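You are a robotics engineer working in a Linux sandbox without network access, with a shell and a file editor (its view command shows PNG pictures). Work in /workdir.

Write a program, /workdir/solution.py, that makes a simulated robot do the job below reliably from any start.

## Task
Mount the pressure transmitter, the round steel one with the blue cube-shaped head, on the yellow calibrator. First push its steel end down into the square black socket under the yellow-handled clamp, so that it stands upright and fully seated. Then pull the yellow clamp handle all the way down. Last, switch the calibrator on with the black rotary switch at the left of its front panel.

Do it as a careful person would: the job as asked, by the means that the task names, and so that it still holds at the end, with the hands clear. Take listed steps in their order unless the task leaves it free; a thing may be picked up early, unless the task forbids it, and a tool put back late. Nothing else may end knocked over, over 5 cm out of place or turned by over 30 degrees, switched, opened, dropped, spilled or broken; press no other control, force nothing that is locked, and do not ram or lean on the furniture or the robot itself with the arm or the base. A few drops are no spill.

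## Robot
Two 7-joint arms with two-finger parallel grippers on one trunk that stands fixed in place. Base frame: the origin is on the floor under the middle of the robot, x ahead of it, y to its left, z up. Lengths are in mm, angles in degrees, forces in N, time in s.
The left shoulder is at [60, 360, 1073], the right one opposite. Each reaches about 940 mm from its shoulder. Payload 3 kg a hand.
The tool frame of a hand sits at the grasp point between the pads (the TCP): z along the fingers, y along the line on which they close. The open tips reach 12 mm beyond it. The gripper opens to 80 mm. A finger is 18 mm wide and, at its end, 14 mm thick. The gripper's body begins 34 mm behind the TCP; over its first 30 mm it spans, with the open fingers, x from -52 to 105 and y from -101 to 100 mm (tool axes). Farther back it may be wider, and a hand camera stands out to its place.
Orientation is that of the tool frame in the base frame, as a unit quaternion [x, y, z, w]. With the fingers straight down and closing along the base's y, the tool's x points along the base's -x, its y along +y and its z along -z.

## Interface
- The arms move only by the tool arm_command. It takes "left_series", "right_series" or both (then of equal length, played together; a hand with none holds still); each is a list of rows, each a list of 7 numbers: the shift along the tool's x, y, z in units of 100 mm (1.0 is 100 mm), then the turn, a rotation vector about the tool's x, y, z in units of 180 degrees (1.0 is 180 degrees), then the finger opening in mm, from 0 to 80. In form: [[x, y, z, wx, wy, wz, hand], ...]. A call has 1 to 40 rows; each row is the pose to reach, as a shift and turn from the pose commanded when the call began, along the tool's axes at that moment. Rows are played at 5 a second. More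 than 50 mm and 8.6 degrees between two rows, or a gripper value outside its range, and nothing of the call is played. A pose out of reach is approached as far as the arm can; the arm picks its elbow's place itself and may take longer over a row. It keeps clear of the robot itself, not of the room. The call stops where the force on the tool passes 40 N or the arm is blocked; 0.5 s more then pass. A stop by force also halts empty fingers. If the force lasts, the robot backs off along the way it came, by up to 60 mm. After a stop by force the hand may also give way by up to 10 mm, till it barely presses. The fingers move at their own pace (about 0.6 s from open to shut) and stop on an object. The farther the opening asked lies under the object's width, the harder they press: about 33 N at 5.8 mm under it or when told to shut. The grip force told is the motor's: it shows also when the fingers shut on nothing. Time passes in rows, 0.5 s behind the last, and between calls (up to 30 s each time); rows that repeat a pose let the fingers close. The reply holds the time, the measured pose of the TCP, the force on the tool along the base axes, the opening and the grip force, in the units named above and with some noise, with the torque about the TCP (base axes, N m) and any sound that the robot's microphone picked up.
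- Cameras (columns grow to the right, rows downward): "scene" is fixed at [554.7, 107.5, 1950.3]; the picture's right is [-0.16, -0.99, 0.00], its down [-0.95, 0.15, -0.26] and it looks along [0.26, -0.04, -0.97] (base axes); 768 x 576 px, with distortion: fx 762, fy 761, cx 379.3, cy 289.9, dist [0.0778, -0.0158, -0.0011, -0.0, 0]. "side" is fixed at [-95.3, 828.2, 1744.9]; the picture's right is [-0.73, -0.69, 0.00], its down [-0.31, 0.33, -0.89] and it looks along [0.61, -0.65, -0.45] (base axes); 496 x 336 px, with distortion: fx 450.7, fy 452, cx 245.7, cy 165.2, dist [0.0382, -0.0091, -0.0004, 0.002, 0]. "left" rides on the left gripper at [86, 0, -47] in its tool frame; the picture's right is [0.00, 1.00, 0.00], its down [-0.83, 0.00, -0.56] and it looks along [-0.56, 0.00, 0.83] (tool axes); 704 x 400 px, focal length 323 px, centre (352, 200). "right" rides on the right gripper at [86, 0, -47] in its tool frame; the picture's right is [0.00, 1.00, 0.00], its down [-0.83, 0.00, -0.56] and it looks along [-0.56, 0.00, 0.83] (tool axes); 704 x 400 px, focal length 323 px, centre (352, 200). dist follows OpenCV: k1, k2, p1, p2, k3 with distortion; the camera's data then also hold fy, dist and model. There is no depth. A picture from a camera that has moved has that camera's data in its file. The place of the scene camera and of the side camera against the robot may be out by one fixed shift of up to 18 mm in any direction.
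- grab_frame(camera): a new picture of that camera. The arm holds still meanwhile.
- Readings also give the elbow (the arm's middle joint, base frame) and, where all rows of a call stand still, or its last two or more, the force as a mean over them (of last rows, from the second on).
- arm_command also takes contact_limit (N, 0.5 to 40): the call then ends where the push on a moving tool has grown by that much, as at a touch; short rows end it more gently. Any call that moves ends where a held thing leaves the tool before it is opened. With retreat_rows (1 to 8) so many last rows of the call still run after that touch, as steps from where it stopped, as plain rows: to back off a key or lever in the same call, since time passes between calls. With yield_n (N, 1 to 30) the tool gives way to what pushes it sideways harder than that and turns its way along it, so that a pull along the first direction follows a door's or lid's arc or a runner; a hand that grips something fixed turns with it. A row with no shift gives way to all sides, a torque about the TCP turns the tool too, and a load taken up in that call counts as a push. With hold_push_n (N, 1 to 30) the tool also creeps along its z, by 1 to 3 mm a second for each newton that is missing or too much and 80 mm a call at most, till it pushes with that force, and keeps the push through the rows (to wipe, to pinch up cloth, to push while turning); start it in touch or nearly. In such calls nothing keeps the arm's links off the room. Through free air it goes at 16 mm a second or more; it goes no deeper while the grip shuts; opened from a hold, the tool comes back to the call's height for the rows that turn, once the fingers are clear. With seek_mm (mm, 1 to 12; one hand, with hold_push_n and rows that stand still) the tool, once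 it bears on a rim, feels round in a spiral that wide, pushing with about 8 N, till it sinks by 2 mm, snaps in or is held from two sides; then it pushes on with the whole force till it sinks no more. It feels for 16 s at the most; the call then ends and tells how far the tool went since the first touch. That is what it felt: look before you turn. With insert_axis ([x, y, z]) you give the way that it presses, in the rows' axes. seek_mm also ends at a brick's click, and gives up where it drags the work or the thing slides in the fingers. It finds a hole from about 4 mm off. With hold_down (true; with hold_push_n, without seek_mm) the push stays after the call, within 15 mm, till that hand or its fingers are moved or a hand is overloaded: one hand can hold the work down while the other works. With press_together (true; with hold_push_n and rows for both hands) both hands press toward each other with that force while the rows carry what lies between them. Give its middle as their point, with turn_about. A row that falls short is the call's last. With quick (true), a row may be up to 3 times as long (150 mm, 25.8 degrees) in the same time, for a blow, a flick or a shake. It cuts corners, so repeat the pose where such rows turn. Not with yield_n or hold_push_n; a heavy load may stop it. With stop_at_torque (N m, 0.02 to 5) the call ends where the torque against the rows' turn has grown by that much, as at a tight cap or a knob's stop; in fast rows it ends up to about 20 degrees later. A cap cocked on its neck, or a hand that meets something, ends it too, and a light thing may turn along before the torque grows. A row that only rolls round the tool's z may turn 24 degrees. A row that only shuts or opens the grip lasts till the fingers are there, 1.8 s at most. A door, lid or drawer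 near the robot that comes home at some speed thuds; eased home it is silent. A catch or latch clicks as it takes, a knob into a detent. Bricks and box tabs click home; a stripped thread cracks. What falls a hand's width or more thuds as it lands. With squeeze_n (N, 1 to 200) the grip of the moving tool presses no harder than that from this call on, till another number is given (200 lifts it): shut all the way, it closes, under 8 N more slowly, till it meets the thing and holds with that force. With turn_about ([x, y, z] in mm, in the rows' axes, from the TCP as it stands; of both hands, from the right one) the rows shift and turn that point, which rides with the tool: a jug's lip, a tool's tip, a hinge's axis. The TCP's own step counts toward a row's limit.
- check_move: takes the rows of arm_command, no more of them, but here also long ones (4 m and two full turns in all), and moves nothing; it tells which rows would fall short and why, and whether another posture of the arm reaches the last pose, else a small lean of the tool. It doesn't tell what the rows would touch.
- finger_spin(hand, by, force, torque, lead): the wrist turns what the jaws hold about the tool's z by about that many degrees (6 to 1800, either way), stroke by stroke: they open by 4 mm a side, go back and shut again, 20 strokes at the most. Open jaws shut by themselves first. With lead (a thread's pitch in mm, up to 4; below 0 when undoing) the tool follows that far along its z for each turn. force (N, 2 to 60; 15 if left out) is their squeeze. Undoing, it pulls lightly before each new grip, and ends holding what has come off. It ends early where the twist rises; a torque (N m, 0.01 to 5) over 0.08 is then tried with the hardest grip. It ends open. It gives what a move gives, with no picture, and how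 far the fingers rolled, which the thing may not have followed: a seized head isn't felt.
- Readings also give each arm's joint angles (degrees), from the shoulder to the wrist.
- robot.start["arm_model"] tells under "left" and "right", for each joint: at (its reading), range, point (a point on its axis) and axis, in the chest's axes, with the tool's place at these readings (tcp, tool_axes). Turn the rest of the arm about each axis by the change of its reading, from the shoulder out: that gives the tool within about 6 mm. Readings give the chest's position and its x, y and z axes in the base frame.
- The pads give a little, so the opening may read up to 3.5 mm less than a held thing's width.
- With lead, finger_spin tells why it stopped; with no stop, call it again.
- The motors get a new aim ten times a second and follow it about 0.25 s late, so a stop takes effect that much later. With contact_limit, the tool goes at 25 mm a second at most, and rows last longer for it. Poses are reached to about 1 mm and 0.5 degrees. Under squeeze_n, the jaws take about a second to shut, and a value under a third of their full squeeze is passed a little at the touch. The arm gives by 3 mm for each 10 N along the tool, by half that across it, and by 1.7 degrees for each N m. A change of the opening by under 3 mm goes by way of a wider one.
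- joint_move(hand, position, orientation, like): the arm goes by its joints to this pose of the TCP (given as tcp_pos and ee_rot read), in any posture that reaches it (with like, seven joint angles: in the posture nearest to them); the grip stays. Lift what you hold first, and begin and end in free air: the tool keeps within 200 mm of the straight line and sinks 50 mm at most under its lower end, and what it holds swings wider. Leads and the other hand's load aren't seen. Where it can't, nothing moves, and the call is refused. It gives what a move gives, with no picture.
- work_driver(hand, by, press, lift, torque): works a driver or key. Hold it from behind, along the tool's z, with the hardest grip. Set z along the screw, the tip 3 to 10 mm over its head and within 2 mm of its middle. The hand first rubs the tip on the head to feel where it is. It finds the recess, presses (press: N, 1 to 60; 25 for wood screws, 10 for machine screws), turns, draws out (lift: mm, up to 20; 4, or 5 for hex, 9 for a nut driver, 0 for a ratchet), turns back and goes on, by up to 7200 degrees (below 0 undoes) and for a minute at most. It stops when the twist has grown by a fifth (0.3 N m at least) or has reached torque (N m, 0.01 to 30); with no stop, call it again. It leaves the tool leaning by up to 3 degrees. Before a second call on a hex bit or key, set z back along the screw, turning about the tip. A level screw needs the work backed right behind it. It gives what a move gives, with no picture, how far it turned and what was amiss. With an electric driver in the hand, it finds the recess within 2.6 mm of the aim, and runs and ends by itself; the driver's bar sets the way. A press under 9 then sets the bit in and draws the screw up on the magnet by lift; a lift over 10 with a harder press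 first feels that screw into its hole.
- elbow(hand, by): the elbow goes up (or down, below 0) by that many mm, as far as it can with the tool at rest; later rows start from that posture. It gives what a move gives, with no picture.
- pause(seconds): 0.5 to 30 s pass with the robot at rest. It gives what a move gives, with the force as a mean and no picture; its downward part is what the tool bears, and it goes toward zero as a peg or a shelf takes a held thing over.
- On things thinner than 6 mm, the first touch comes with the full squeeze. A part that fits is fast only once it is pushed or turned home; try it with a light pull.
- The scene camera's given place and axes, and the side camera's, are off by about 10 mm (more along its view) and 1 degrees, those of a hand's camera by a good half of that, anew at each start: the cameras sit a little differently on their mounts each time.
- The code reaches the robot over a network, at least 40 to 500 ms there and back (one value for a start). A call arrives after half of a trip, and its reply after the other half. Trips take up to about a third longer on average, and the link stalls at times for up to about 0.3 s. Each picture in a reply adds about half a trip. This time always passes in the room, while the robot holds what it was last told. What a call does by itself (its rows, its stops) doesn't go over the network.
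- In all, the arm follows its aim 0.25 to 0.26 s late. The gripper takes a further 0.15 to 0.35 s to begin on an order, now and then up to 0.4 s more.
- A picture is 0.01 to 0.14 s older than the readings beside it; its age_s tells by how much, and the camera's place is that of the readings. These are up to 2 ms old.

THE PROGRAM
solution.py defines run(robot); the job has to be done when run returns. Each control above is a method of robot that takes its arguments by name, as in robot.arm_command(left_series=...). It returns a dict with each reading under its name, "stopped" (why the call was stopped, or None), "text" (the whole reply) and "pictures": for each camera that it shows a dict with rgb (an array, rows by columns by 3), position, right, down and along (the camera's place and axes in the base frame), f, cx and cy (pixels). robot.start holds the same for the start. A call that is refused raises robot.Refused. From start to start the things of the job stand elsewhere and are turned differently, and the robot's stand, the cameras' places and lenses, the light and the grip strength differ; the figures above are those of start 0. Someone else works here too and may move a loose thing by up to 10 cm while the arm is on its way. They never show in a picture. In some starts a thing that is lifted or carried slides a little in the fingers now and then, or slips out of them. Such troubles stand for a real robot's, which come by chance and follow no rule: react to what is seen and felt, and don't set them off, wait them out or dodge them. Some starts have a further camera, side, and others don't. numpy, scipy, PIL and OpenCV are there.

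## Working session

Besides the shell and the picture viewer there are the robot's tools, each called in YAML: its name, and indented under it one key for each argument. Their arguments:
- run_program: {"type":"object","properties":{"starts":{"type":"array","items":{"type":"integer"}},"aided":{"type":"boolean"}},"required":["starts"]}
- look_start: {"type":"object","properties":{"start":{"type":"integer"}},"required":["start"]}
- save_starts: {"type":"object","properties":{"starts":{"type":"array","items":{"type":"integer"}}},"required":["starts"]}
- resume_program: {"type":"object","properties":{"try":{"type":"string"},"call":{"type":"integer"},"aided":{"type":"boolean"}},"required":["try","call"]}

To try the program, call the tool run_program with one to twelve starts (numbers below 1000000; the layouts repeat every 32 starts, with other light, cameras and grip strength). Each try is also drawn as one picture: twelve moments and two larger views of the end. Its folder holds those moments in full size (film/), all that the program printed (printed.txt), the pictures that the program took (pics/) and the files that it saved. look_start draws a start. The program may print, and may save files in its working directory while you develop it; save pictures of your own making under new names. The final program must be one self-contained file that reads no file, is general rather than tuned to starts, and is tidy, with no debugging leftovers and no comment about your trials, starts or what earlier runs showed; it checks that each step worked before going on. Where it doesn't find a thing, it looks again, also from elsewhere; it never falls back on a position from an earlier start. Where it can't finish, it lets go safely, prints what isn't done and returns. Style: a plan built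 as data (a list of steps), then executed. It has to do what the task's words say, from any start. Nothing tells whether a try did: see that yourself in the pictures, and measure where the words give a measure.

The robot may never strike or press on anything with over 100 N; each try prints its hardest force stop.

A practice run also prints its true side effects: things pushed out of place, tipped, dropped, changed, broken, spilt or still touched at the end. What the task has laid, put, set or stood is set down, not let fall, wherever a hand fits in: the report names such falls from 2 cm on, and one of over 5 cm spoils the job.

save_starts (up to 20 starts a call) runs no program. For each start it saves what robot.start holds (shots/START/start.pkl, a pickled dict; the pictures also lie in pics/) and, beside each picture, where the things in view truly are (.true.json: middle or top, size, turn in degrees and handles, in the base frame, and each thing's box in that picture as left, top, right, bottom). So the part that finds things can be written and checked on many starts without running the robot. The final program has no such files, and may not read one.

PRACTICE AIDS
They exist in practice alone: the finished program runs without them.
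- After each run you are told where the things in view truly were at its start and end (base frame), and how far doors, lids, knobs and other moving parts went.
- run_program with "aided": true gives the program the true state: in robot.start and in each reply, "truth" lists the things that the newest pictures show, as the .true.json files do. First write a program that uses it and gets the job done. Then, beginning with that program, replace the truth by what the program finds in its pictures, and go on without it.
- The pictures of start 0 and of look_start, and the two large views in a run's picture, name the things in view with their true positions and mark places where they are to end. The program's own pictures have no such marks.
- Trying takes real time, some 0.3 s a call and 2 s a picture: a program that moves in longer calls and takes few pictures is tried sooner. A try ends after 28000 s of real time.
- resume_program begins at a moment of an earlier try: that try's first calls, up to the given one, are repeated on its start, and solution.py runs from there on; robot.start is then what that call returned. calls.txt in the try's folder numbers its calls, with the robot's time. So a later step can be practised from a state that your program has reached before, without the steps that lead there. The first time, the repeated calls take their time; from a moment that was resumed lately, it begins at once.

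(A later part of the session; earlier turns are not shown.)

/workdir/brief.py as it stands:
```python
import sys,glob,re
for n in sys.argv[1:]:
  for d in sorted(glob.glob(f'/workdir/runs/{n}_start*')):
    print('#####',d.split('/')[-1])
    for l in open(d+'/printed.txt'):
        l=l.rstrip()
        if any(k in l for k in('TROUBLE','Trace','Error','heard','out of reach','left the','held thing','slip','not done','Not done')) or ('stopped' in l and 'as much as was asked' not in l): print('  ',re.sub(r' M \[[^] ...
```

run_program:
  starts: [1,2,3,4,6,8,9,10]
  aided: true

```text
start 1: the program ran to its end; ended at 116 s after 64 calls; force stops 0; side effects: none; picture: runs/013_start1/film.png
truly, at the start (base frame, mm): pressure transmitter middle [699.0, 48.0, 898.0], turned -105.0 degrees; transmitter port top [898.0, 92.0, 862.0], turned -45.0 degrees; transmitter clamp middle [948.0, 141.0, 1100.0], turned to 85.0 degrees (shut 0.0, open 85.0); loop calibrator power switch middle [936.0, 236.0, 895.0], turned to -0.0 degrees (shut 0.0, open 70.0); coil test contact head middle [548.0, 562.0, 1062.0], slid to -0.0 (shut 0.0, open 9.0); coil test contact middle [572.0, 586.0, 1082.0], turned to 85.0 degrees (shut 0.0, open 85.0); register clamp middle [714.0, 389.0, 1050.0], turned to 85.0 degrees (shut 0.0, open 85.0); register clamp head middle [688.0, 363.0, 1020.0], slid to -0.0 (shut 0.0, open 9.0)
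truly, at the end (base frame, mm): pressure transmitter middle [898.0, 93.0, 910.0], turned -75.0 degrees; transmitter port top [898.0, 92.0, 862.0], turned -45.0 degrees; transmitter clamp middle [879.0, 73.0, 1011.0], turned to 0.0 degrees (shut 0.0, open 85.0); loop calibrator power switch middle [936.0, 236.0, 895.0], turned to 70.0 degrees (shut 0.0, open 70.0); coil test contact head middle [548.0, 562.0, 1062.0], slid to -0.0 (shut 0.0, open 9.0); coil test contact middle [572.0, 586.0, 1082.0], turned to 85.0 degrees (shut 0.0, open 85.0)
truly, parts that move: transmitter clamp turns from 0 (shut) to 85 (open) degrees: 85 at the start, -0 to 85 on the way, 0 at the end; loop calibrator power switch turns from 0 (shut) to 70 (open) degrees: -0 at the start, -0 to 70 on the way, 70 at the end; coil test contact head slides from 0 (shut) to 9 (open) mm: -0 at the start, -0 to -0 on the way, -0 at the end; coil test contact turns from 0 (shut) to 85 (open) degrees: 85 at the start, 85 to 85 on the way, 85 at the end; register clamp turns from 0 (shut) to 85 (open) degrees: 85 at the start, 85 to 85 on the way, 85 at the end; register clamp head slides from 0 (shut) to 9 (open) mm: -0 at the start, -0 to -0 on the way, -0 at the end; transmitter clamp head slides from 0 (shut) to 9 (open) mm: -0 at the start, -0 to 4 on the way, 4 at the end; register drive spindle slides from -1 (shut) to 17 (open) mm: 0 at the start, 0 to 0 on the way, 0 at the end
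 132.5  85. ] F [-0.4  0.3  0.2] M [0.0, 0.0, 0.01] w 80.0 0.0 q [ 52  78 -68  79 -19  16  49] []
l settle t 97.9 p [125.9 133.2  85.1] F [0.5 0.4 0.3] M [-0.01, -0.01, -0.02] w 80.0 0.1 q [ 52  77 -67  79 -19  16  49] []
l settle t 99.3 p [126.9 131.9  84.9] F [-0.2  0.6  0.1] M [0.0, 0.01, 0.01] w 80.0 0.2 q [ 52  77 -67  79 -19  16  49] []
l switch_on<run t 103.7 p [125.9 115.9  90.3] F [-2.3  5.1  4. ] M [0.09, 0.11, -0.13] w 79.0 0.0 q [ 50  78 -66  74 -18  20  47] ['heard: click', "stopped in row 18 (left hand): the force on the tool changed by as much as was asked; the commanded pose now lies on the row's line, as far along as the tool got"]
l switch_on t 105.3 p [125.9 124.2  86.2] F [-0.3 -0.3  0.4] M [0.01, 0.02, -0.01] w 80.1 0.0 q [ 51  78 -67  77 -19  18  48] []
l switch_on t 107.8 p [ 39.8 140.  110.9] F [-0.9  0.1  0.7] M [0.01, 0.01, 0.02] w 80.1 0.1 q [ 68  72 -71  95 -20  17  51] []
   truth [ 0.7  0.7 60. ] -75.0 0 tool [ 39.9 140.5 110.9]
== take the hands away
END

start 2: the program ran to its end; ended at 97 s after 60 calls; force stops 1, the hardest at 40 N; side effects: none; picture: runs/013_start2/film.png
truly, at the start (base frame, mm): pressure transmitter middle [674.0, 177.0, 898.0], turned -147.0 degrees; transmitter port top [757.0, 233.0, 862.0], turned -45.0 degrees; transmitter clamp middle [806.0, 283.0, 1100.0], turned to 85.0 degrees (shut 0.0, open 85.0); loop calibrator power switch middle [795.0, 377.0, 895.0], turned to -0.0 degrees (shut 0.0, open 70.0); register clamp middle [573.0, 530.0, 1050.0], turned to 85.0 degrees (shut 0.0, open 85.0); register clamp head middle [547.0, 504.0, 1020.0], slid to -0.0 (shut 0.0, open 9.0); coil test contact middle [430.0, 727.0, 1082.0], turned to 85.0 degrees (shut 0.0, open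 85.0); coil test contact head middle [406.0, 703.0, 1062.0], slid to -0.0 (shut 0.0, open 9.0)
truly, at the end (base frame, mm): pressure transmitter middle [757.0, 233.0, 910.0], turned -45.0 degrees; transmitter port top [757.0, 233.0, 862.0], turned -45.0 degrees; transmitter clamp middle [738.0, 214.0, 1012.0], turned to 0.4 degrees (shut 0.0, open 85.0); loop calibrator power switch middle [795.0, 377.0, 895.0], turned to 70.0 degrees (shut 0.0, open 70.0); register clamp middle [573.0, 530.0, 1050.0], turned to 85.0 degrees (shut 0.0, open 85.0); register clamp head middle [547.0, 504.0, 1020.0], slid to -0.0 (shut 0.0, open 9.0)
truly, parts that move: transmitter clamp turns from 0 (shut) to 85 (open) degrees: 85 at the start, 0.4 to 85 on the way, 0.4 at the end; loop calibrator power switch turns from 0 (shut) to 70 (open) degrees: -0 at the start, -0 to 70 on the way, 70 at the end; register clamp turns from 0 (shut) to 85 (open) degrees: 85 at the start, 85 to 85 on the way, 85 at the end; register clamp head slides from 0 (shut) to 9 (open) mm: -0 at the start, -0 to -0 on the way, -0 at the end; coil test contact turns from 0 (shut) to 85 (open) degrees: 85 at the start, 85 to 85 on the way, 85 at the end; coil test contact head slides from 0 (shut) to 9 (open) mm: -0 at the start, -0 to -0 on the way, -0 at the end; transmitter clamp head slides from 0 (shut) to 9 (open) mm: -0 at the start, -0 to 3.6 on the way, 3.6 at the end; loop pressure dial turns from 0 (shut) to 180 (open) degrees: -0 at the start, -0 to -0 on the way, -0 at the end
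['stops so far: 1, the hardest at 40 N']
l settle t 82.6 p [126.1 132.7  85.3] F [-0.3  0.3  0.7] M [0.01, -0.03, 0.0] w 79.7 0.0 q [   0   28    1  113 -121   47   97] ['stops so far: 1, the hardest at 40 N']
l switch_on<run t 87.0 p [126.7 117.1  90.4] F [-0.8  4.2  4.6] M [-0.02, 0.11, -0.07] w 79.3 0.1 q [   1   29    2  111 -119   46   95] ['heard: click', 'stops so far: 1, the hardest at 40 N', "stopped in row 19 (left hand): the force on the tool changed by as much as was asked; the commanded pose now lies on the row's line, as far along as the tool got"]
l switch_on t 88.3 p [126.6 124.   85.5] F [-0.1  0.3 -0.1] M [-0.02, -0.01, -0.05] w 79.9 0.1 q [   1   29    2  112 -120   47   96] ['stops so far: 1, the hardest at 40 N']
l switch_on t 90.7 p [ 41.8 141.5 109.6] F [-0.6  0.1 -0.3] M [-0.01, -0.01, 0.0] w 79.9 0.0 q [   5   17    4  127 -116   52   97] ['stops so far: 1, the hardest at 40 N']
   truth [ 0.  0. 60.] -45.0 0 tool [ 41.9 141.5 109.4]
== take the hands away
END

start 3: the program ran to its end; ended at 113 s after 61 calls; force stops 0; side effects: none; picture: runs/013_start3/film.png
truly, at the start (base frame, mm): pressure transmitter middle [595.0, 109.0, 898.0], turned -133.0 degrees; transmitter port top [792.0, 198.0, 862.0], turned -45.0 degrees; transmitter clamp middle [841.0, 247.0, 1100.0], turned to 85.0 degrees (shut 0.0, open 85.0); loop calibrator power switch middle [830.0, 342.0, 895.0], turned to -0.0 degrees (shut 0.0, open 70.0); register clamp middle [608.0, 495.0, 1050.0], turned to 85.0 degrees (shut 0.0, open 85.0); register clamp head middle [582.0, 469.0, 1020.0], slid to -0.0 (shut 0.0, open 9.0); coil test contact head middle [442.0, 668.0, 1062.0], slid to -0.0 (shut 0.0, open 9.0); coil test contact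 middle [466.0, 692.0, 1082.0], turned to 85.0 degrees (shut 0.0, open 85.0); meter register middle [766.0, 622.0, 1623.0], turned -43.0 degrees
truly, at the end (base frame, mm): pressure transmitter middle [792.0, 198.0, 910.0], turned -60.0 degrees; transmitter port top [792.0, 198.0, 862.0], turned -45.0 degrees; transmitter clamp middle [773.0, 179.0, 1011.0], turned to -0.0 degrees (shut 0.0, open 85.0); loop calibrator power switch middle [830.0, 342.0, 895.0], turned to 70.0 degrees (shut 0.0, open 70.0); register clamp middle [608.0, 495.0, 1050.0], turned to 85.0 degrees (shut 0.0, open 85.0); register clamp head middle [582.0, 469.0, 1020.0], slid to -0.0 (shut 0.0, open 9.0)
truly, parts that move: transmitter clamp turns from 0 (shut) to 85 (open) degrees: 85 at the start, -0 to 85 on the way, -0 at the end; loop calibrator power switch turns from 0 (shut) to 70 (open) degrees: -0 at the start, -0 to 70 on the way, 70 at the end; register clamp turns from 0 (shut) to 85 (open) degrees: 85 at the start, 85 to 85 on the way, 85 at the end; register clamp head slides from 0 (shut) to 9 (open) mm: -0 at the start, -0 to -0 on the way, -0 at the end; coil test contact head slides from 0 (shut) to 9 (open) mm: -0 at the start, -0 to -0 on the way, -0 at the end; coil test contact turns from 0 (shut) to 85 (open) degrees: 85 at the start, 85 to 85 on the way, 85 at the end; transmitter clamp head slides from 0 (shut) to 9 (open) mm: -0 at the start, -0 to 4 on the way, 4 at the end; register drive spindle slides from -1 (shut) to 17 (open) mm: 0 at the start, 0 to 0 on the way, 0 at the end
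01, -0.01] w 79.8 0.0 q [   6   29    2  110 -114   49   93] []
l settle t 95.3 p [ 98.1 136.1  94.9] F [-1.1 -0.1 -0.2] M [0.03, -0.0, 0.0] w 79.8 0.0 q [   5   29    2  111 -114   48   93] []
l switch_on t 97.7 p [126.3 132.3  85.1] F [ 0.1  1.2 -1. ] M [0.0, 0.03, -0.01] w 79.8 0.1 q [   4   33    1  106 -116   47   92] []
l switch_on<run t 102.2 p [126.5 116.1  90.6] F [-1.2  3.7  3.4] M [0.02, 0.08, -0.04] w 79.5 0.2 q [   4   34    1  103 -113   47   90] ['heard: click', "stopped in row 19 (left hand): the force on the tool changed by as much as was asked; the commanded pose now lies on the row's line, as far along as the tool got"]
l switch_on t 103.7 p [125.6 124.1  86.1] F [0.1 0.5 0.9] M [0.03, -0.01, -0.01] w 80.2 0.0 q [   4   33    1  104 -114   47   92] []
l switch_on t 106.3 p [ 40.1 140.  110.4] F [-0.6 -0.4 -0.2] M [0.06, -0.03, 0.01] w 80.2 0.1 q [   9   22    3  119 -111   53   93] []
   truth [ 0.  0. 60.] -60.0 0 tool [ 40.3 140.1 110.6]
== take the hands away
END

start 4: the program ran to its end; ended at 118 s after 62 calls; force stops 0; side effects: none; picture: runs/013_start4/film.png
truly, at the start (base frame, mm): pressure transmitter middle [469.0, 233.0, 898.0], turned 135.0 degrees; transmitter port top [757.0, 233.0, 862.0], turned -45.0 degrees; transmitter clamp middle [806.0, 283.0, 1100.0], turned to 85.0 degrees (shut 0.0, open 85.0); loop calibrator power switch middle [795.0, 377.0, 895.0], turned to -0.0 degrees (shut 0.0, open 70.0); register clamp middle [573.0, 530.0, 1050.0], turned to 85.0 degrees (shut 0.0, open 85.0); register clamp head middle [547.0, 504.0, 1020.0], slid to -0.0 (shut 0.0, open 9.0); transmitter clamp head middle [782.0, 259.0, 1070.0], slid to -0.0 (shut 0.0, open 9.0); coil test contact head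 middle [406.0, 703.0, 1062.0], slid to -0.0 (shut 0.0, open 9.0); coil test contact middle [430.0, 727.0, 1082.0], turned to 85.0 degrees (shut 0.0, open 85.0)
truly, at the end (base frame, mm): pressure transmitter middle [758.0, 234.0, 910.0], turned 135.0 degrees; transmitter port top [757.0, 233.0, 862.0], turned -45.0 degrees; transmitter clamp middle [738.0, 214.0, 1011.0], turned to 0.0 degrees (shut 0.0, open 85.0); loop calibrator power switch middle [795.0, 377.0, 895.0], turned to 70.0 degrees (shut 0.0, open 70.0); register clamp middle [573.0, 530.0, 1050.0], turned to 85.0 degrees (shut 0.0, open 85.0); register clamp head middle [547.0, 504.0, 1020.0], slid to -0.0 (shut 0.0, open 9.0); coil test contact head middle [406.0, 703.0, 1062.0], slid to -0.0 (shut 0.0, open 9.0); coil test contact middle [430.0, 727.0, 1082.0], turned to 85.0 degrees (shut 0.0, open 85.0)
truly, parts that move: transmitter clamp turns from 0 (shut) to 85 (open) degrees: 85 at the start, -0 to 85 on the way, 0 at the end; loop calibrator power switch turns from 0 (shut) to 70 (open) degrees: -0 at the start, -0 to 70 on the way, 70 at the end; register clamp turns from 0 (shut) to 85 (open) degrees: 85 at the start, 85 to 85 on the way, 85 at the end; register clamp head slides from 0 (shut) to 9 (open) mm: -0 at the start, -0 to -0 on the way, -0 at the end; transmitter clamp head slides from 0 (shut) to 9 (open) mm: -0 at the start, -0 to 4 on the way, 4 at the end; coil test contact head slides from 0 (shut) to 9 (open) mm: -0 at the start, -0 to -0 on the way, -0 at the end; coil test contact turns from 0 (shut) to 85 (open) degrees: 85 at the start, 85 to 85 on the way, 85 at the end; loop pressure dial turns from 0 (shut) to 180 (open) degrees: -0 at the start, -0 to -0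 on the way, -0 at the end
 w 80.1 0.0 q [   3   24    0  118 -120   48   98] []
l switch_on t 99.9 p [125.7 131.1  85.2] F [-0.1  0.7 -0.3] M [-0.02, 0.01, 0.0] w 80.1 0.0 q [   2   28    0  113 -121   46   98] []
l settle t 101.2 p [127.  133.   85.2] F [ 0.6 -0.8 -0.5] M [0.04, 0.01, -0.02] w 80.1 0.0 q [   2   28    0  113 -121   46   98] []
l switch_on<run t 105.8 p [126.1 116.5  90. ] F [-2.5  4.2  5.1] M [-0.08, 0.11, -0.09] w 79.3 0.0 q [   2   29    0  111 -119   46   96] ['heard: click', "stopped in row 19 (left hand): the force on the tool changed by as much as was asked; the commanded pose now lies on the row's line, as far along as the tool got"]
l switch_on t 107.3 p [126.9 123.9  85.5] F [ 0.6  0.2 -0.7] M [-0.01, -0.01, 0.01] w 80.3 0.1 q [   2   29    0  112 -120   46   97] []
l switch_on t 109.9 p [ 41.9 139.6 111.6] F [ 0.1 -0.1  1.2] M [0.02, -0.01, 0.02] w 80.3 0.0 q [   6   17    2  127 -115   52   97] []
   truth [ 1.4  0.  60. ] 135.0 0 tool [ 42.1 139.6 111.5]
== take the hands away
END

start 6: the program ran to its end; ended at 37 s after 26 calls; force stops 0; side effects: none; picture: runs/013_start6/film.png
truly, at the start (base frame, mm): pressure transmitter middle [865.0, -16.0, 898.0], turned 43.0 degrees; transmitter port top [898.0, 92.0, 862.0], turned -45.0 degrees; transmitter clamp middle [948.0, 141.0, 1100.0], turned to 85.0 degrees (shut 0.0, open 85.0); loop calibrator power switch middle [936.0, 236.0, 895.0], turned to -0.0 degrees (shut 0.0, open 70.0)
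truly, at the end (base frame, mm): pressure transmitter middle [868.0, -15.0, 898.0], turned 58.0 degrees; transmitter port top [898.0, 92.0, 862.0], turned -45.0 degrees; transmitter clamp middle [948.0, 141.0, 1100.0], turned to 85.0 degrees (shut 0.0, open 85.0); loop calibrator power switch middle [936.0, 236.0, 895.0], turned to -0.0 degrees (shut 0.0, open 70.0); transmitter clamp head middle [924.0, 117.0, 1070.0], slid to -0.0 (shut 0.0, open 9.0); register clamp head middle [688.0, 363.0, 1020.0], slid to -0.0 (shut 0.0, open 9.0); register clamp middle [714.0, 389.0, 1050.0], turned to 85.0 degrees (shut 0.0, open 85.0); meter register middle [627.0, 160.0, 873.0], turned -53.0 degrees; register drive spindle middle [708.0, 340.0, 884.0], slid to 0.0 (shut -1.0, open 17.0); register run button middle [826.0, 352.0, 900.0], slid to -0.0 (shut 0.0, open 4.0); meter register middle [524.0, 270.0, 873.0], turned -39.0 degrees; loop pressure dial middle [1036.0, 133.0, 900.0], turned to -0.0 degrees (shut 0.0, open 180.0); register test rig power switch middle [703.0, 469.0, 895.0], turned to -0.0 degrees (shut 0.0, open 70.0)
truly, parts that move: transmitter clamp turns from 0 (shut) to 85 (open) degrees: 85 at the start, 85 to 85 on the way, 85 at the end; loop calibrator power switch turns from 0 (shut) to 70 (open) degrees: -0 at the start, -0 to -0 on the way, -0 at the end; register clamp head slides from 0 (shut) to 9 (open) mm: -0 at the start, -0 to -0 on the way, -0 at the end; register clamp turns from 0 (shut) to 85 (open) degrees: 85 at the start, 85 to 85 on the way, 85 at the end; transmitter clamp head slides from 0 (shut) to 9 (open) mm: -0 at the start, -0 to -0 on the way, -0 at the end; register drive spindle slides from -1 (shut) to 17 (open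) mm: 0 at the start, 0 to 0 on the way, 0 at the end; loop pressure dial turns from 0 (shut) to 180 (open) degrees: -0 at the start, -0 to -0 on the way, -0 at the end; register run button slides from 0 (shut) to 4 (open) mm: -0 at the start, -0 to -0 on the way, -0 at the end
.   48. ] 58.0 1 tool [-100.   -53.    83.7]
l put_down t 26.1 p [-64.3 -33.9 122.7] F [-1.1 -0.6  0.4] M [0.04, -0.04, 0.08] w 0.0 16.6 q [ 35  56 -19  68   0  12  21] ['stopped in row 8 (left hand): the held thing left the tool; the commanded pose is now the measured one']
TROUBLE the left hand was stopped: stopped in row 8 (left hand): the held thing left the tool; the commanded pose is now the measured one
   truth [-96.9 -54.4  48. ] 58.0 0 tool [-63.5 -33.7 122.6]
l grip<run<<module> t 28.2 p [-61.7 -33.  122. ] F [-0.6  0.6  0.1] M [-0.01, 0.01, 0.02] w 80.0 0.0 q [ 35  56 -19  68   0  12  22] []
l run<<module> t 29.6 p [-84.5   4.5 162.6] F [ 0.6 -0.7  0. ] M [0.01, 0.01, 0.04] w 80.0 0.1 q [ 40  44 -22  84  -1   8  22] []
l run<<module> t 31.4 p [-82.1   5.4 264.3] F [ 0.4  0.6 -0.6] M [0.0, 0.01, -0.03] w 80.0 0.0 q [ 39  37 -21  81  -2  18  20] []
   truth [-96.9 -54.4  48. ] 58.0 0 tool [-224.7   74.8  275.5]
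   truth [-96.9 -54.4  48. ] 58.0 0 tool [-80.4 150.2 322.7]
END

start 8: the program ran to its end; ended at 104 s after 58 calls; force stops 0; side effects: none; picture: runs/013_start8/film.png
truly, at the start (base frame, mm): pressure transmitter middle [652.0, -84.0, 898.0], turned -93.0 degrees; transmitter port top [700.0, -170.0, 862.0], turned -90.0 degrees; transmitter clamp middle [770.0, -170.0, 1100.0], turned to 85.0 degrees (shut 0.0, open 85.0); loop calibrator power switch middle [829.0, -95.0, 895.0], turned to -0.0 degrees (shut 0.0, open 70.0); transmitter clamp head middle [736.0, -170.0, 1070.0], slid to -0.0 (shut 0.0, open 9.0)
truly, at the end (base frame, mm): pressure transmitter middle [698.0, -171.0, 910.0], turned -90.0 degrees; transmitter port top [700.0, -170.0, 862.0], turned -90.0 degrees; transmitter clamp middle [673.0, -170.0, 1011.0], turned to 0.0 degrees (shut 0.0, open 85.0); loop calibrator power switch middle [829.0, -95.0, 895.0], turned to -0.0 degrees (shut 0.0, open 70.0)
truly, parts that move: transmitter clamp turns from 0 (shut) to 85 (open) degrees: 85 at the start, -0 to 85 on the way, 0 at the end; loop calibrator power switch turns from 0 (shut) to 70 (open) degrees: -0 at the start, -0 to 70 on the way, -0 at the end; transmitter clamp head slides from 0 (shut) to 9 (open) mm: -0 at the start, -0 to 4.2 on the way, 4.1 at the end; loop pressure dial turns from 0 (shut) to 180 (open) degrees: -0 at the start, -0 to -0 on the way, -0 at the end; logger read button slides from 0 (shut) to 4 (open) mm: -0 at the start, -0 to -0 on the way, -0 at the end; register clamp head slides from 0 (shut) to 9 (open) mm: -0 at the start, -0 to -0 on the way, -0 at the end; register clamp turns from 0 (shut) to 85 (open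) degrees: 85 at the start, 85 to 85 on the way, 85 at the end; register drive spindle slides from -1 (shut) to 17 (open) mm: 0 at the start, 0 to 0 on the way, 0 at the end
]
r settle t 80.8 p [ 83.5  97.8 108.4] F [-0.2  0.3 -0.2] M [-0.01, 0.01, 0.0] w 79.5 0.1 q [ 46  52 -18  74 -70  68  46] []
r settle t 82.2 p [ 83.4  97.8 107.6] F [-0.5 -1.1  0.3] M [0.02, -0.01, 0.01] w 79.5 0.1 q [ 46  52 -17  74 -69  68  46] []
r switch_on t 84.3 p [110.6  84.9 102.6] F [-0.8  0.   0.6] M [0.01, 0.01, 0.03] w 79.5 0.0 q [ 43  56 -18  68 -69  67  43] []
r settle t 85.7 p [110.9  86.2 103.5] F [ 0.4 -0.5  0.2] M [0.0, 0.0, 0.03] w 79.5 0.0 q [ 43  56 -18  68 -69  67  43] []
r switch_on<run t 91.8 p [111.2  52.5 106.6] F [-1.1  1.5  3.9] M [0.17, 0.03, 0.03] w 78.9 0.1 q [ 41  52 -17  74 -72  64  46] ['heard: click']
r switch_on t 93.9 p [111.7  69.2 109.6] F [-3.1 -9.8  5.4] M [-0.43, 0.15, -0.02] w 78.1 0.0 q [ 42  54 -17  70 -71  67  44] ['heard: click']
r switch_on t 96.7 p [ 30.  123.2 117.5] F [ 0.1 -0.2  0.3] M [-0.01, 0.01, -0.01] w 79.6 0.1 q [ 50  46 -15  83 -71  72  50] []
   truth [-2. -1. 60.] -90.0 1 tool [ 30.2 123.2 117.1]
== take the hands away
END

start 9: the program ran to its end; ended at 103 s after 60 calls; force stops 0; side effects: none; picture: runs/013_start9/film.png
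truly, at the start (base frame, mm): pressure transmitter middle [645.0, 134.0, 898.0], turned 10.0 degrees; transmitter port top [792.0, 269.0, 862.0], turned -45.0 degrees; transmitter clamp middle [841.0, 318.0, 1100.0], turned to 85.0 degrees (shut 0.0, open 85.0); loop calibrator power switch middle [830.0, 413.0, 895.0], turned to -0.0 degrees (shut 0.0, open 70.0); register clamp middle [608.0, 566.0, 1050.0], turned to 85.0 degrees (shut 0.0, open 85.0); register clamp head middle [582.0, 539.0, 1020.0], slid to -0.0 (shut 0.0, open 9.0); coil test contact head middle [441.0, 738.0, 1062.0], slid to -0.0 (shut 0.0, open 9.0); coil test contact middle [466.0, 763.0, 1082.0], turned to 85.0 degrees (shut 0.0, open 85.0); transmitter clamp head middle [817.0, 294.0, 1070.0], slid to -0.0 (shut 0.0, open 9.0)
truly, at the end (base frame, mm): pressure transmitter middle [792.0, 269.0, 910.0], turned 135.0 degrees; transmitter port top [792.0, 269.0, 862.0], turned -45.0 degrees; transmitter clamp middle [773.0, 250.0, 1011.0], turned to 0.0 degrees (shut 0.0, open 85.0); loop calibrator power switch middle [830.0, 413.0, 895.0], turned to 70.0 degrees (shut 0.0, open 70.0); register clamp middle [608.0, 566.0, 1050.0], turned to 85.0 degrees (shut 0.0, open 85.0); register clamp head middle [582.0, 539.0, 1020.0], slid to -0.0 (shut 0.0, open 9.0); coil test contact head middle [441.0, 738.0, 1062.0], slid to -0.0 (shut 0.0, open 9.0)
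truly, parts that move: transmitter clamp turns from 0 (shut) to 85 (open) degrees: 85 at the start, -0 to 85 on the way, 0 at the end; loop calibrator power switch turns from 0 (shut) to 70 (open) degrees: -0 at the start, -0 to 70 on the way, 70 at the end; register clamp turns from 0 (shut) to 85 (open) degrees: 85 at the start, 85 to 85 on the way, 85 at the end; register clamp head slides from 0 (shut) to 9 (open) mm: -0 at the start, -0 to -0 on the way, -0 at the end; coil test contact head slides from 0 (shut) to 9 (open) mm: -0 at the start, -0 to -0 on the way, -0 at the end; coil test contact turns from 0 (shut) to 85 (open) degrees: 85 at the start, 85 to 85 on the way, 85 at the end; transmitter clamp head slides from 0 (shut) to 9 (open) mm: -0 at the start, -0 to 4 on the way, 4 at the end; loop pressure dial turns from 0 (shut) to 180 (open) degrees: -0 at the start, -0 to -0 on the way, -0 at the end
04, 0.0] w 80.0 0.0 q [  -9   33    8  106 -124   45   93] []
l settle t 86.3 p [126.1 132.5  85.4] F [ 0.   0.  -0.6] M [-0.04, 0.02, -0.02] w 80.0 0.0 q [  -9   33    8  106 -123   45   93] []
l settle t 87.7 p [126.2 132.7  85.3] F [ 0.1 -0.   0.2] M [-0.03, 0.0, 0.02] w 80.0 0.1 q [  -9   33    8  106 -124   45   94] []
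l switch_on<run t 92.2 p [126.7 115.8  90. ] F [-1.3  4.9  4.6] M [0.05, 0.08, -0.08] w 79.1 0.1 q [  -9   34    8  103 -122   45   91] ['heard: click', "stopped in row 19 (left hand): the force on the tool changed by as much as was asked; the commanded pose now lies on the row's line, as far along as the tool got"]
l switch_on t 93.6 p [126.2 124.1  86.1] F [-0.1 -0.7  0.5] M [0.02, -0.02, -0.02] w 80.1 0.1 q [  -9   34    8  104 -122   45   92] []
l switch_on t 96.1 p [ 41.1 140.2 110.5] F [ 0.1 -0.1  0.5] M [-0.01, -0.01, -0.01] w 80.1 0.1 q [  -6   21   10  121 -119   50   95] []
   truth [ 0. -0. 60.] 135.0 0 tool [ 41.  140.8 110.6]
== take the hands away
END

start 10: the program ran to its end; ended at 106 s after 68 calls; force stops 0; side effects: none; picture: runs/013_start10/film.png
truly, at the start (base frame, mm): pressure transmitter middle [611.0, 231.0, 898.0], turned -119.0 degrees; transmitter port top [757.0, 233.0, 862.0], turned -45.0 degrees; transmitter clamp middle [806.0, 283.0, 1100.0], turned to 85.0 degrees (shut 0.0, open 85.0); loop calibrator power switch middle [795.0, 377.0, 895.0], turned to -0.0 degrees (shut 0.0, open 70.0); register clamp middle [573.0, 530.0, 1050.0], turned to 85.0 degrees (shut 0.0, open 85.0); register clamp head middle [547.0, 504.0, 1020.0], slid to -0.0 (shut 0.0, open 9.0); coil test contact middle [430.0, 727.0, 1082.0], turned to 85.0 degrees (shut 0.0, open 85.0); coil test contact head middle [406.0, 703.0, 1062.0], slid to -0.0 (shut 0.0, open 9.0)
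truly, at the end (base frame, mm): pressure transmitter middle [758.0, 233.0, 910.0], turned -75.0 degrees; transmitter port top [757.0, 233.0, 862.0], turned -45.0 degrees; transmitter clamp middle [738.0, 214.0, 1011.0], turned to 0.0 degrees (shut 0.0, open 85.0); loop calibrator power switch middle [795.0, 377.0, 895.0], turned to 70.0 degrees (shut 0.0, open 70.0); register clamp middle [573.0, 530.0, 1050.0], turned to 85.0 degrees (shut 0.0, open 85.0); register clamp head middle [547.0, 504.0, 1020.0], slid to -0.0 (shut 0.0, open 9.0); coil test contact head middle [406.0, 703.0, 1062.0], slid to -0.0 (shut 0.0, open 9.0); coil test contact middle [430.0, 727.0, 1082.0], turned to 85.0 degrees (shut 0.0, open 85.0)
truly, parts that move: transmitter clamp turns from 0 (shut) to 85 (open) degrees: 85 at the start, -0 to 85 on the way, 0 at the end; loop calibrator power switch turns from 0 (shut) to 70 (open) degrees: -0 at the start, -0 to 70 on the way, 70 at the end; register clamp turns from 0 (shut) to 85 (open) degrees: 85 at the start, 85 to 85 on the way, 85 at the end; register clamp head slides from 0 (shut) to 9 (open) mm: -0 at the start, -0 to -0 on the way, -0 at the end; coil test contact turns from 0 (shut) to 85 (open) degrees: 85 at the start, 85 to 85 on the way, 85 at the end; coil test contact head slides from 0 (shut) to 9 (open) mm: -0 at the start, -0 to -0 on the way, -0 at the end; transmitter clamp head slides from 0 (shut) to 9 (open) mm: -0 at the start, -0 to 4 on the way, 4 at the end; loop pressure dial turns from 0 (shut) to 180 (open) degrees: -0 at the start, -0 to -0 on the way, -0 at the end
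0.01, 0.02] w 80.1 0.0 q [   1   28    1  113 -121   46   97] []
l settle t 91.0 p [127.3 132.6  85.9] F [-0.2  1.1  0.4] M [0.03, 0.04, 0.03] w 80.1 0.0 q [   1   28    1  113 -121   46   97] []
l settle t 92.1 p [126.5 132.3  84.5] F [ 0.3 -0.1  0.3] M [-0.03, 0.01, 0.0] w 80.1 0.1 q [   1   28    1  113 -121   47   98] []
l switch_on<run t 96.3 p [126.1 116.7  89.7] F [-0.6  5.2  4.4] M [0.0, 0.01, -0.06] w 78.7 0.0 q [   1   29    1  111 -119   46   96] ['heard: click', "stopped in row 18 (left hand): the force on the tool changed by as much as was asked; the commanded pose now lies on the row's line, as far along as the tool got"]
l switch_on t 97.7 p [126.3 125.3  85.7] F [0.8 0.1 0.2] M [-0.02, 0.06, -0.01] w 80.2 0.1 q [   1   28    1  112 -120   46   97] []
l switch_on t 100.0 p [ 42.4 140.5 111. ] F [ 0.2 -0.4 -0.3] M [-0.02, 0.02, -0.02] w 80.2 0.1 q [   5   17    3  127 -116   52   97] []
   truth [ 0.7 -0.7 60. ] -75.0 0 tool [ 42.3 140.1 110.9]
== take the hands away
END
```

```bash
cd /workdir; python3 brief.py 013 | grep -v "stops so far" | cut -c1-250; echo; cut -c1-250 runs/013_start2/printed.txt | head -40; echo; cut -c1-220 runs/013_start6/printed.txt | head -30
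```

```text
##### 013_start1
   l pull_clamp<run t 70.5 p [-105.6   -1.4  169.7] F [ 1.8 -2.8  3.2] w 28.6 2.3 q [ 43  46 -28  88 -18 -11 -58] ['heard: click', "stopped in row 15 (left hand): the force on the tool changed by as much as was asked; the commanded pose now lies on t
   l switch_on<run t 103.7 p [125.9 115.9  90.3] F [-2.3  5.1  4. ] w 79.0 0.0 q [ 50  78 -66  74 -18  20  47] ['heard: click', "stopped in row 18 (left hand): the force on the tool changed by as much as was asked; the commanded pose now lies on the 
##### 013_start10
   l pull_clamp<run t 62.4 p [-104.9   -0.3  170.1] F [ 0.6 -1.7  4. ] w 28.9 2.4 q [  9  12   5 124 129  41 -47] ['heard: click', "stopped in row 15 (left hand): the force on the tool changed by as much as was asked; the commanded pose now lies on t
   l switch_on<run t 96.3 p [126.1 116.7  89.7] F [-0.6  5.2  4.4] w 78.7 0.0 q [   1   29    1  111 -119   46   96] ['heard: click', "stopped in row 18 (left hand): the force on the tool changed by as much as was asked; the commanded pose now lies o
##### 013_start2
##### 013_start3
   l pull_clamp<run t 68.8 p [-104.2   -0.9  170.6] F [ 3.1 -1.   4.2] w 28.0 1.8 q [ 10  19   7 114 130  36 -46] ['heard: click', "stopped in row 15 (left hand): the force on the tool changed by as much as was asked; the commanded pose now lies on t
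   l switch_on<run t 102.2 p [126.5 116.1  90.6] F [-1.2  3.7  3.4] w 79.5 0.2 q [   4   34    1  103 -113   47   90] ['heard: click', "stopped in row 19 (left hand): the force on the tool changed by as much as was asked; the commanded pose now lies 
##### 013_start4
   l insert<put_down<mount t 45.8 p [ 1.6 -0.2 96.5] F [0.1 0.3 0.9] w 30.1 25.1 q [-121  -43  128  104    1   30   66] ['the left tool went since the first touch: [0.4, 0.8, -19.9]', 'stopped in row 2 (left hand): it sank and bears again, or is held
   l pull_clamp<run t 75.6 p [-104.5   -0.9  169.6] F [0.  0.  3.1] w 28.8 1.5 q [ -3  13  17 124 129  39 -49] ['heard: click', "stopped in row 15 (left hand): the force on the tool changed by as much as was asked; the commanded pose now lies on the 
   l switch_on<run t 105.8 p [126.1 116.5  90. ] F [-2.5  4.2  5.1] w 79.3 0.0 q [   2   29    0  111 -119   46   96] ['heard: click', "stopped in row 19 (left hand): the force on the tool changed by as much as was asked; the commanded pose now lies 
##### 013_start6
   l put_down t 26.1 p [-64.3 -33.9 122.7] F [-1.1 -0.6  0.4] w 0.0 16.6 q [ 35  56 -19  68   0  12  21] ['stopped in row 8 (left hand): the held thing left the tool; the commanded pose is now the measured one']
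   TROUBLE the left hand was stopped: stopped in row 8 (left hand): the held thing left the tool; the commanded pose is now the measured one
##### 013_start8
   r pull_clamp<run t 68.4 p [-104.6   -2.6  165.6] F [ 0.  -5.   4.3] w 29.4 3.0 q [ 50  20 -15 109 -50  83  39] ['heard: click', "stopped in row 15 (right hand): the force on the tool changed by as much as was asked; the commanded pose now lies on 
   r switch_on<run t 91.8 p [111.2  52.5 106.6] F [-1.1  1.5  3.9] w 78.9 0.1 q [ 41  52 -17  74 -72  64  46] ['heard: click']
   r switch_on t 93.9 p [111.7  69.2 109.6] F [-3.1 -9.8  5.4] w 78.1 0.0 q [ 42  54 -17  70 -71  67  44] ['heard: click']
##### 013_start9
   l pull_clamp<run t 62.4 p [-104.7   -0.5  169.6] F [ 2.4 -2.1  2.5] w 29.0 2.1 q [  2  16   7 119 122  42 -43] ['heard: click', "stopped in row 15 (left hand): the force on the tool changed by as much as was asked; the commanded pose now lies on t
   l switch_on<run t 92.2 p [126.7 115.8  90. ] F [-1.3  4.9  4.6] w 79.1 0.1 q [  -9   34    8  103 -122   45   91] ['heard: click', "stopped in row 19 (left hand): the force on the tool changed by as much as was asked; the commanded pose now lies o

== find the calibrator
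   truth [-98.3  19.1  48. ] -147.0 0 tool [-158.8   57.   322.5]
   truth [-98.3  19.1  48. ] -147.0 0 tool [-80.3 150.5 322.7]
== seat the transmitter in the socket
l grip<begin<pick_up t 17.0 p [-87.2  68.4 141.3] F [ 0.2 -0.4 -0.7] M [0.01, -0.01, 0.02] w 60.0 0.1 q [   6    8    5  127   68   31 -103] []
   truth [-98.3  19.1  48. ] -147.0 0 tool [-88.   68.7 141. ]
l pick_up t 18.3 p [-94.3  40.  106.7] F [ 0.8  0.6 -0.1] M [0.03, -0.0, -0.02] w 60.0 0.0 q [   7   15    7  123   72   27 -106] []
l pick_up t 20.5 p [-98.6  19.3  84.1] F [-0.8  0.1  0.7] M [0.05, -0.01, 0.03] w 60.0 0.0 q [   8   20    8  120   74   25 -108] []
l grip<pick_up<mount t 22.2 p [-98.6  19.5  85.2] F [ 0.4 -0.4 -0.2] M [-0.05, 0.04, 0.03] w 30.0 43.7 q [   8   20    8  120   74   25 -107] []
   truth [-98.3  19.1  48. ] -147.0 0 tool [-98.4  19.5  85.3]
l put_down t 26.6 p [  0.1  -0.3 120.9] F [ 0.1 -0.4 -2.2] M [0.01, 0.01, 0.02] w 30.0 44.0 q [ 77  69 -76 103  43  37  42] []
   truth [ 0.  0. 84.] -45.0 0 tool [  0.   -0.  121.3]
l insert t 27.6 p [  0.5   0.2 121.9] F [ 0.5 -0.1 -1.4] M [-0.04, -0.04, 0.01] w 30.0 43.6 q [ 77  69 -76 103  43  37  42] []
l insert<put_down t 29.6 p [  0.1   0.3 105.9] F [ 0.2 -0.4 -0.6] M [-0.01, 0.03, 0.01] w 30.0 43.7 q [ 77  70 -75 103  45  36  42] []
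l put_down<mount t 31.2 p [ 0.3  0.4 97.7] F [ 0.4 -0.1 -0.1] M [-0.02, 0.01, -0.01] w 30.0 44.4 q [ 76  71 -74 103  45  35  42] ["stopped in row 5 (left hand): the force on the tool changed by as much as was asked; the commanded pose now lies on the
l grip<put_down<mount t 33.0 p [ 0.3  0.4 97.7] F [ 0.3 -0.7 -0.2] M [-0.02, -0.01, 0.01] w 60.0 0.0 q [ 76  71 -74 103  45  35  42] []
l put_down t 34.6 p [-49.2   1.5 153. ] F [-0.  -0.4  0.4] M [-0.0, -0.03, 0.03] w 60.0 0.1 q [ 86  67 -81 108  41  40  44] []
   truth [ 0.  0. 60.] -45.0 0 tool [-49.5   1.3 153.1]
== pull the clamp handle down
l grip<begin<pull_clamp t 47.5 p [ 52.2  83.9 353.8] F [-0.4  0.6 -0.4] M [0.0, 0.03, -0.03] w 63.9 0.1 q [ -3   1   3 115 106  29  73] []
   truth [ 0.  0. 60.] -45.0 0 tool [ 52.5  84.2 352.7]
l pull_clamp t 49.8 p [ 75.2   0.  329.4] F [0.3 0.4 0.2] M [-0.03, 0.01, -0.03] w 63.9 0.1 q [  0  16   5  99 107  24  73] []
l grip<pull_clamp<run t 51.7 p [ 75.   -0.  329.5] F [ 0.4 -0.1  0.1] M [0.0, 0.01, 0.02] w 28.2 0.1 q [  0  16   5  99 107  24  73] []
l pull_clamp t 57.3 p [-99.2  -1.  204. ] F [ 1.  -1.4  1.8] M [0.05, 0.01, -0.05] w 28.5 1.8 q [  8   9   6 123 128  37 -30] []
l pull_clamp<run t 60.1 p [-104.8   -0.9  171. ] F [-0.5  0.6  0.1] M [0.01, 0.03, -0.01] w 28.0 0.1 q [  8  12   6 124 128  40 -42] ['heard: click', 'stops so far: 1, the hardest at 40 N', 'stopped in row 11 (left hand): the force on the tool passed
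l grip<pull_clamp<run t 61.9 p [-104.8   -0.9  171.1] F [-0.3  0.4  0.2] M [0.01, -0.01, 0.02] w 63.7 0.1 q [  8  12   6 124 128  40 -42] ['stops so far: 1, the hardest at 40 N']
l pull_clamp t 63.5 p [-105.8   89.3  196.9] F [ 0.8 -0.  -0.1] M [0.01, -0.04, -0.02] w 63.7 0.1 q [  4  -2   3 138 123  45 -39] ['stops so far: 1, the hardest at 40 N']
   truth [ 0.  0. 60.] -45.0 0 tool [-105.7   89.   197.1]
== switch the calibrator on
l grip<begin<switch_on t 76.1 p [ 41.4 142.  113.4] F [ 1.1  0.1 -0.1] M [0.01, 0.04, -0.01] w 79.7 0.0 q [   4   16    4  127 -115   51   97] ['stops so far: 1, the hardest at 40 N']
   truth [ 0.  0. 60.] -45.0 0 tool [ 41.2 141.8 113.8]
l switch_on t 78.0 p [ 97.4 136.4  94.3] F [0.5 0.4 0.4] M [-0.01, 0.02, 0.04] w 79.7 0.0 q [   2   24    2  118 -119   48   97] ['stops so far: 1, the hardest at 40 N']
   truth [ 0.  0. 60.] -45.0 0 tool [ 96.9 136.4  94.4]
l settle t 79.2 p [ 98.5 135.2  94.6] F [-0.4 -0.2  0.1] M [0.01, 0.02, 0.02] w 79.7 0.0 q [   2   24    2  118 -120   48   97] ['stops so far: 1, the hardest at 40 N']
l switch_on t 81.4 p [127.3 131.6  85.6] F [-0.1  0.2 -0.4] M [-0.03, 0.01, 0.01] w 79.7 0.0 q [   0   28    1  113 -121   47   97] ['stops so far: 1, the hardest at 40 N']
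l settle t 82.6 p [126.1 132.7  85.3] F [-0.3  0.3  0.7] M [0.01, -0.03, 0.0] w 79.7 0.0 q [   0   28    1  113 -121   47   97] ['stops so far: 1, the hardest at 40 N']
l switch_on<run t 87.0 p [126.7 117.1  90.4] F [-0.8  4.2  4.6] M [-0.02, 0.11, -0.07] w 79.3 0.1 q [   1   29    2  111 -119   46   95] ['heard: click', 'stops so far: 1, the hardest at 40 N', "stopped in row 19 (left hand): the force on the tool ch
l switch_on t 88.3 p [126.6 124.   85.5] F [-0.1  0.3 -0.1] M [-0.02, -0.01, -0.05] w 79.9 0.1 q [   1   29    2  112 -120   47   96] ['stops so far: 1, the hardest at 40 N']
l switch_on t 90.7 p [ 41.8 141.5 109.6] F [-0.6  0.1 -0.3] M [-0.01, -0.01, 0.0] w 79.9 0.0 q [   5   17    4  127 -116   52   97] ['stops so far: 1, the hardest at 40 N']
   truth [ 0.  0. 60.] -45.0 0 tool [ 41.9 141.5 109.4]

== find the calibrator
   truth [-99.7 -53.   48. ] 43.0 0 tool [-224.3   76.   276.7]
   truth [-99.7 -53.   48. ] 43.0 0 tool [-81.5 149.8 322.8]
== seat the transmitter in the socket
l grip<begin<pick_up t 18.5 p [-112.9    0.5  135.1] F [ 0.6 -0.3 -0.4] M [0.02, 0.01, 0.01] w 59.9 0.0 q [ 13  44  14  87  -1   2 -12] []
   truth [-99.7 -53.   48. ] 43.0 0 tool [-112.3    1.1  135.5]
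l pick_up t 19.8 p [-105.1  -33.5  104. ] F [-0.4  0.1 -0.4] M [-0.06, 0.0, -0.03] w 59.9 0.1 q [ 16  54  12  75  -2   5 -12] []
l pick_up t 22.0 p [-99.5 -52.9  84.1] F [-0.8 -0.8 -1.3] M [0.01, 0.02, 0.01] w 59.9 0.0 q [ 18  61  12  65  -2   8 -12] []
l grip<pick_up<mount t 24.0 p [-99.4 -52.8  84. ] F [-0.1  0.8 -0.7] M [-0.02, -0.02, -0.02] w 29.9 21.0 q [ 18  61  12  65  -2   8 -12] []
   truth [-99.7 -53.   48. ] 58.0 1 tool [-100.   -53.    83.7]
l put_down t 26.1 p [-64.3 -33.9 122.7] F [-1.1 -0.6  0.4] M [0.04, -0.04, 0.08] w 0.0 16.6 q [ 35  56 -19  68   0  12  21] ['stopped in row 8 (left hand): the held thing left the tool; the commanded pose is now the meas
TROUBLE the left hand was stopped: stopped in row 8 (left hand): the held thing left the tool; the commanded pose is now the measured one
   truth [-96.9 -54.4  48. ] 58.0 0 tool [-63.5 -33.7 122.6]
l grip<run<<module> t 28.2 p [-61.7 -33.  122. ] F [-0.6  0.6  0.1] M [-0.01, 0.01, 0.02] w 80.0 0.0 q [ 35  56 -19  68   0  12  22] []
l run<<module> t 29.6 p [-84.5   4.5 162.6] F [ 0.6 -0.7  0. ] M [0.01, 0.01, 0.04] w 80.0 0.1 q [ 40  44 -22  84  -1   8  22] []
l run<<module> t 31.4 p [-82.1   5.4 264.3] F [ 0.4  0.6 -0.6] M [0.0, 0.01, -0.03] w 80.0 0.0 q [ 39  37 -21  81  -2  18  20] []
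   truth [-96.9 -54.4  48. ] 58.0 0 tool [-224.7   74.8  275.5]
   truth [-96.9 -54.4  48. ] 58.0 0 tool [-80.4 150.2 322.7]
END                                                                                                                                                                                                                         
```

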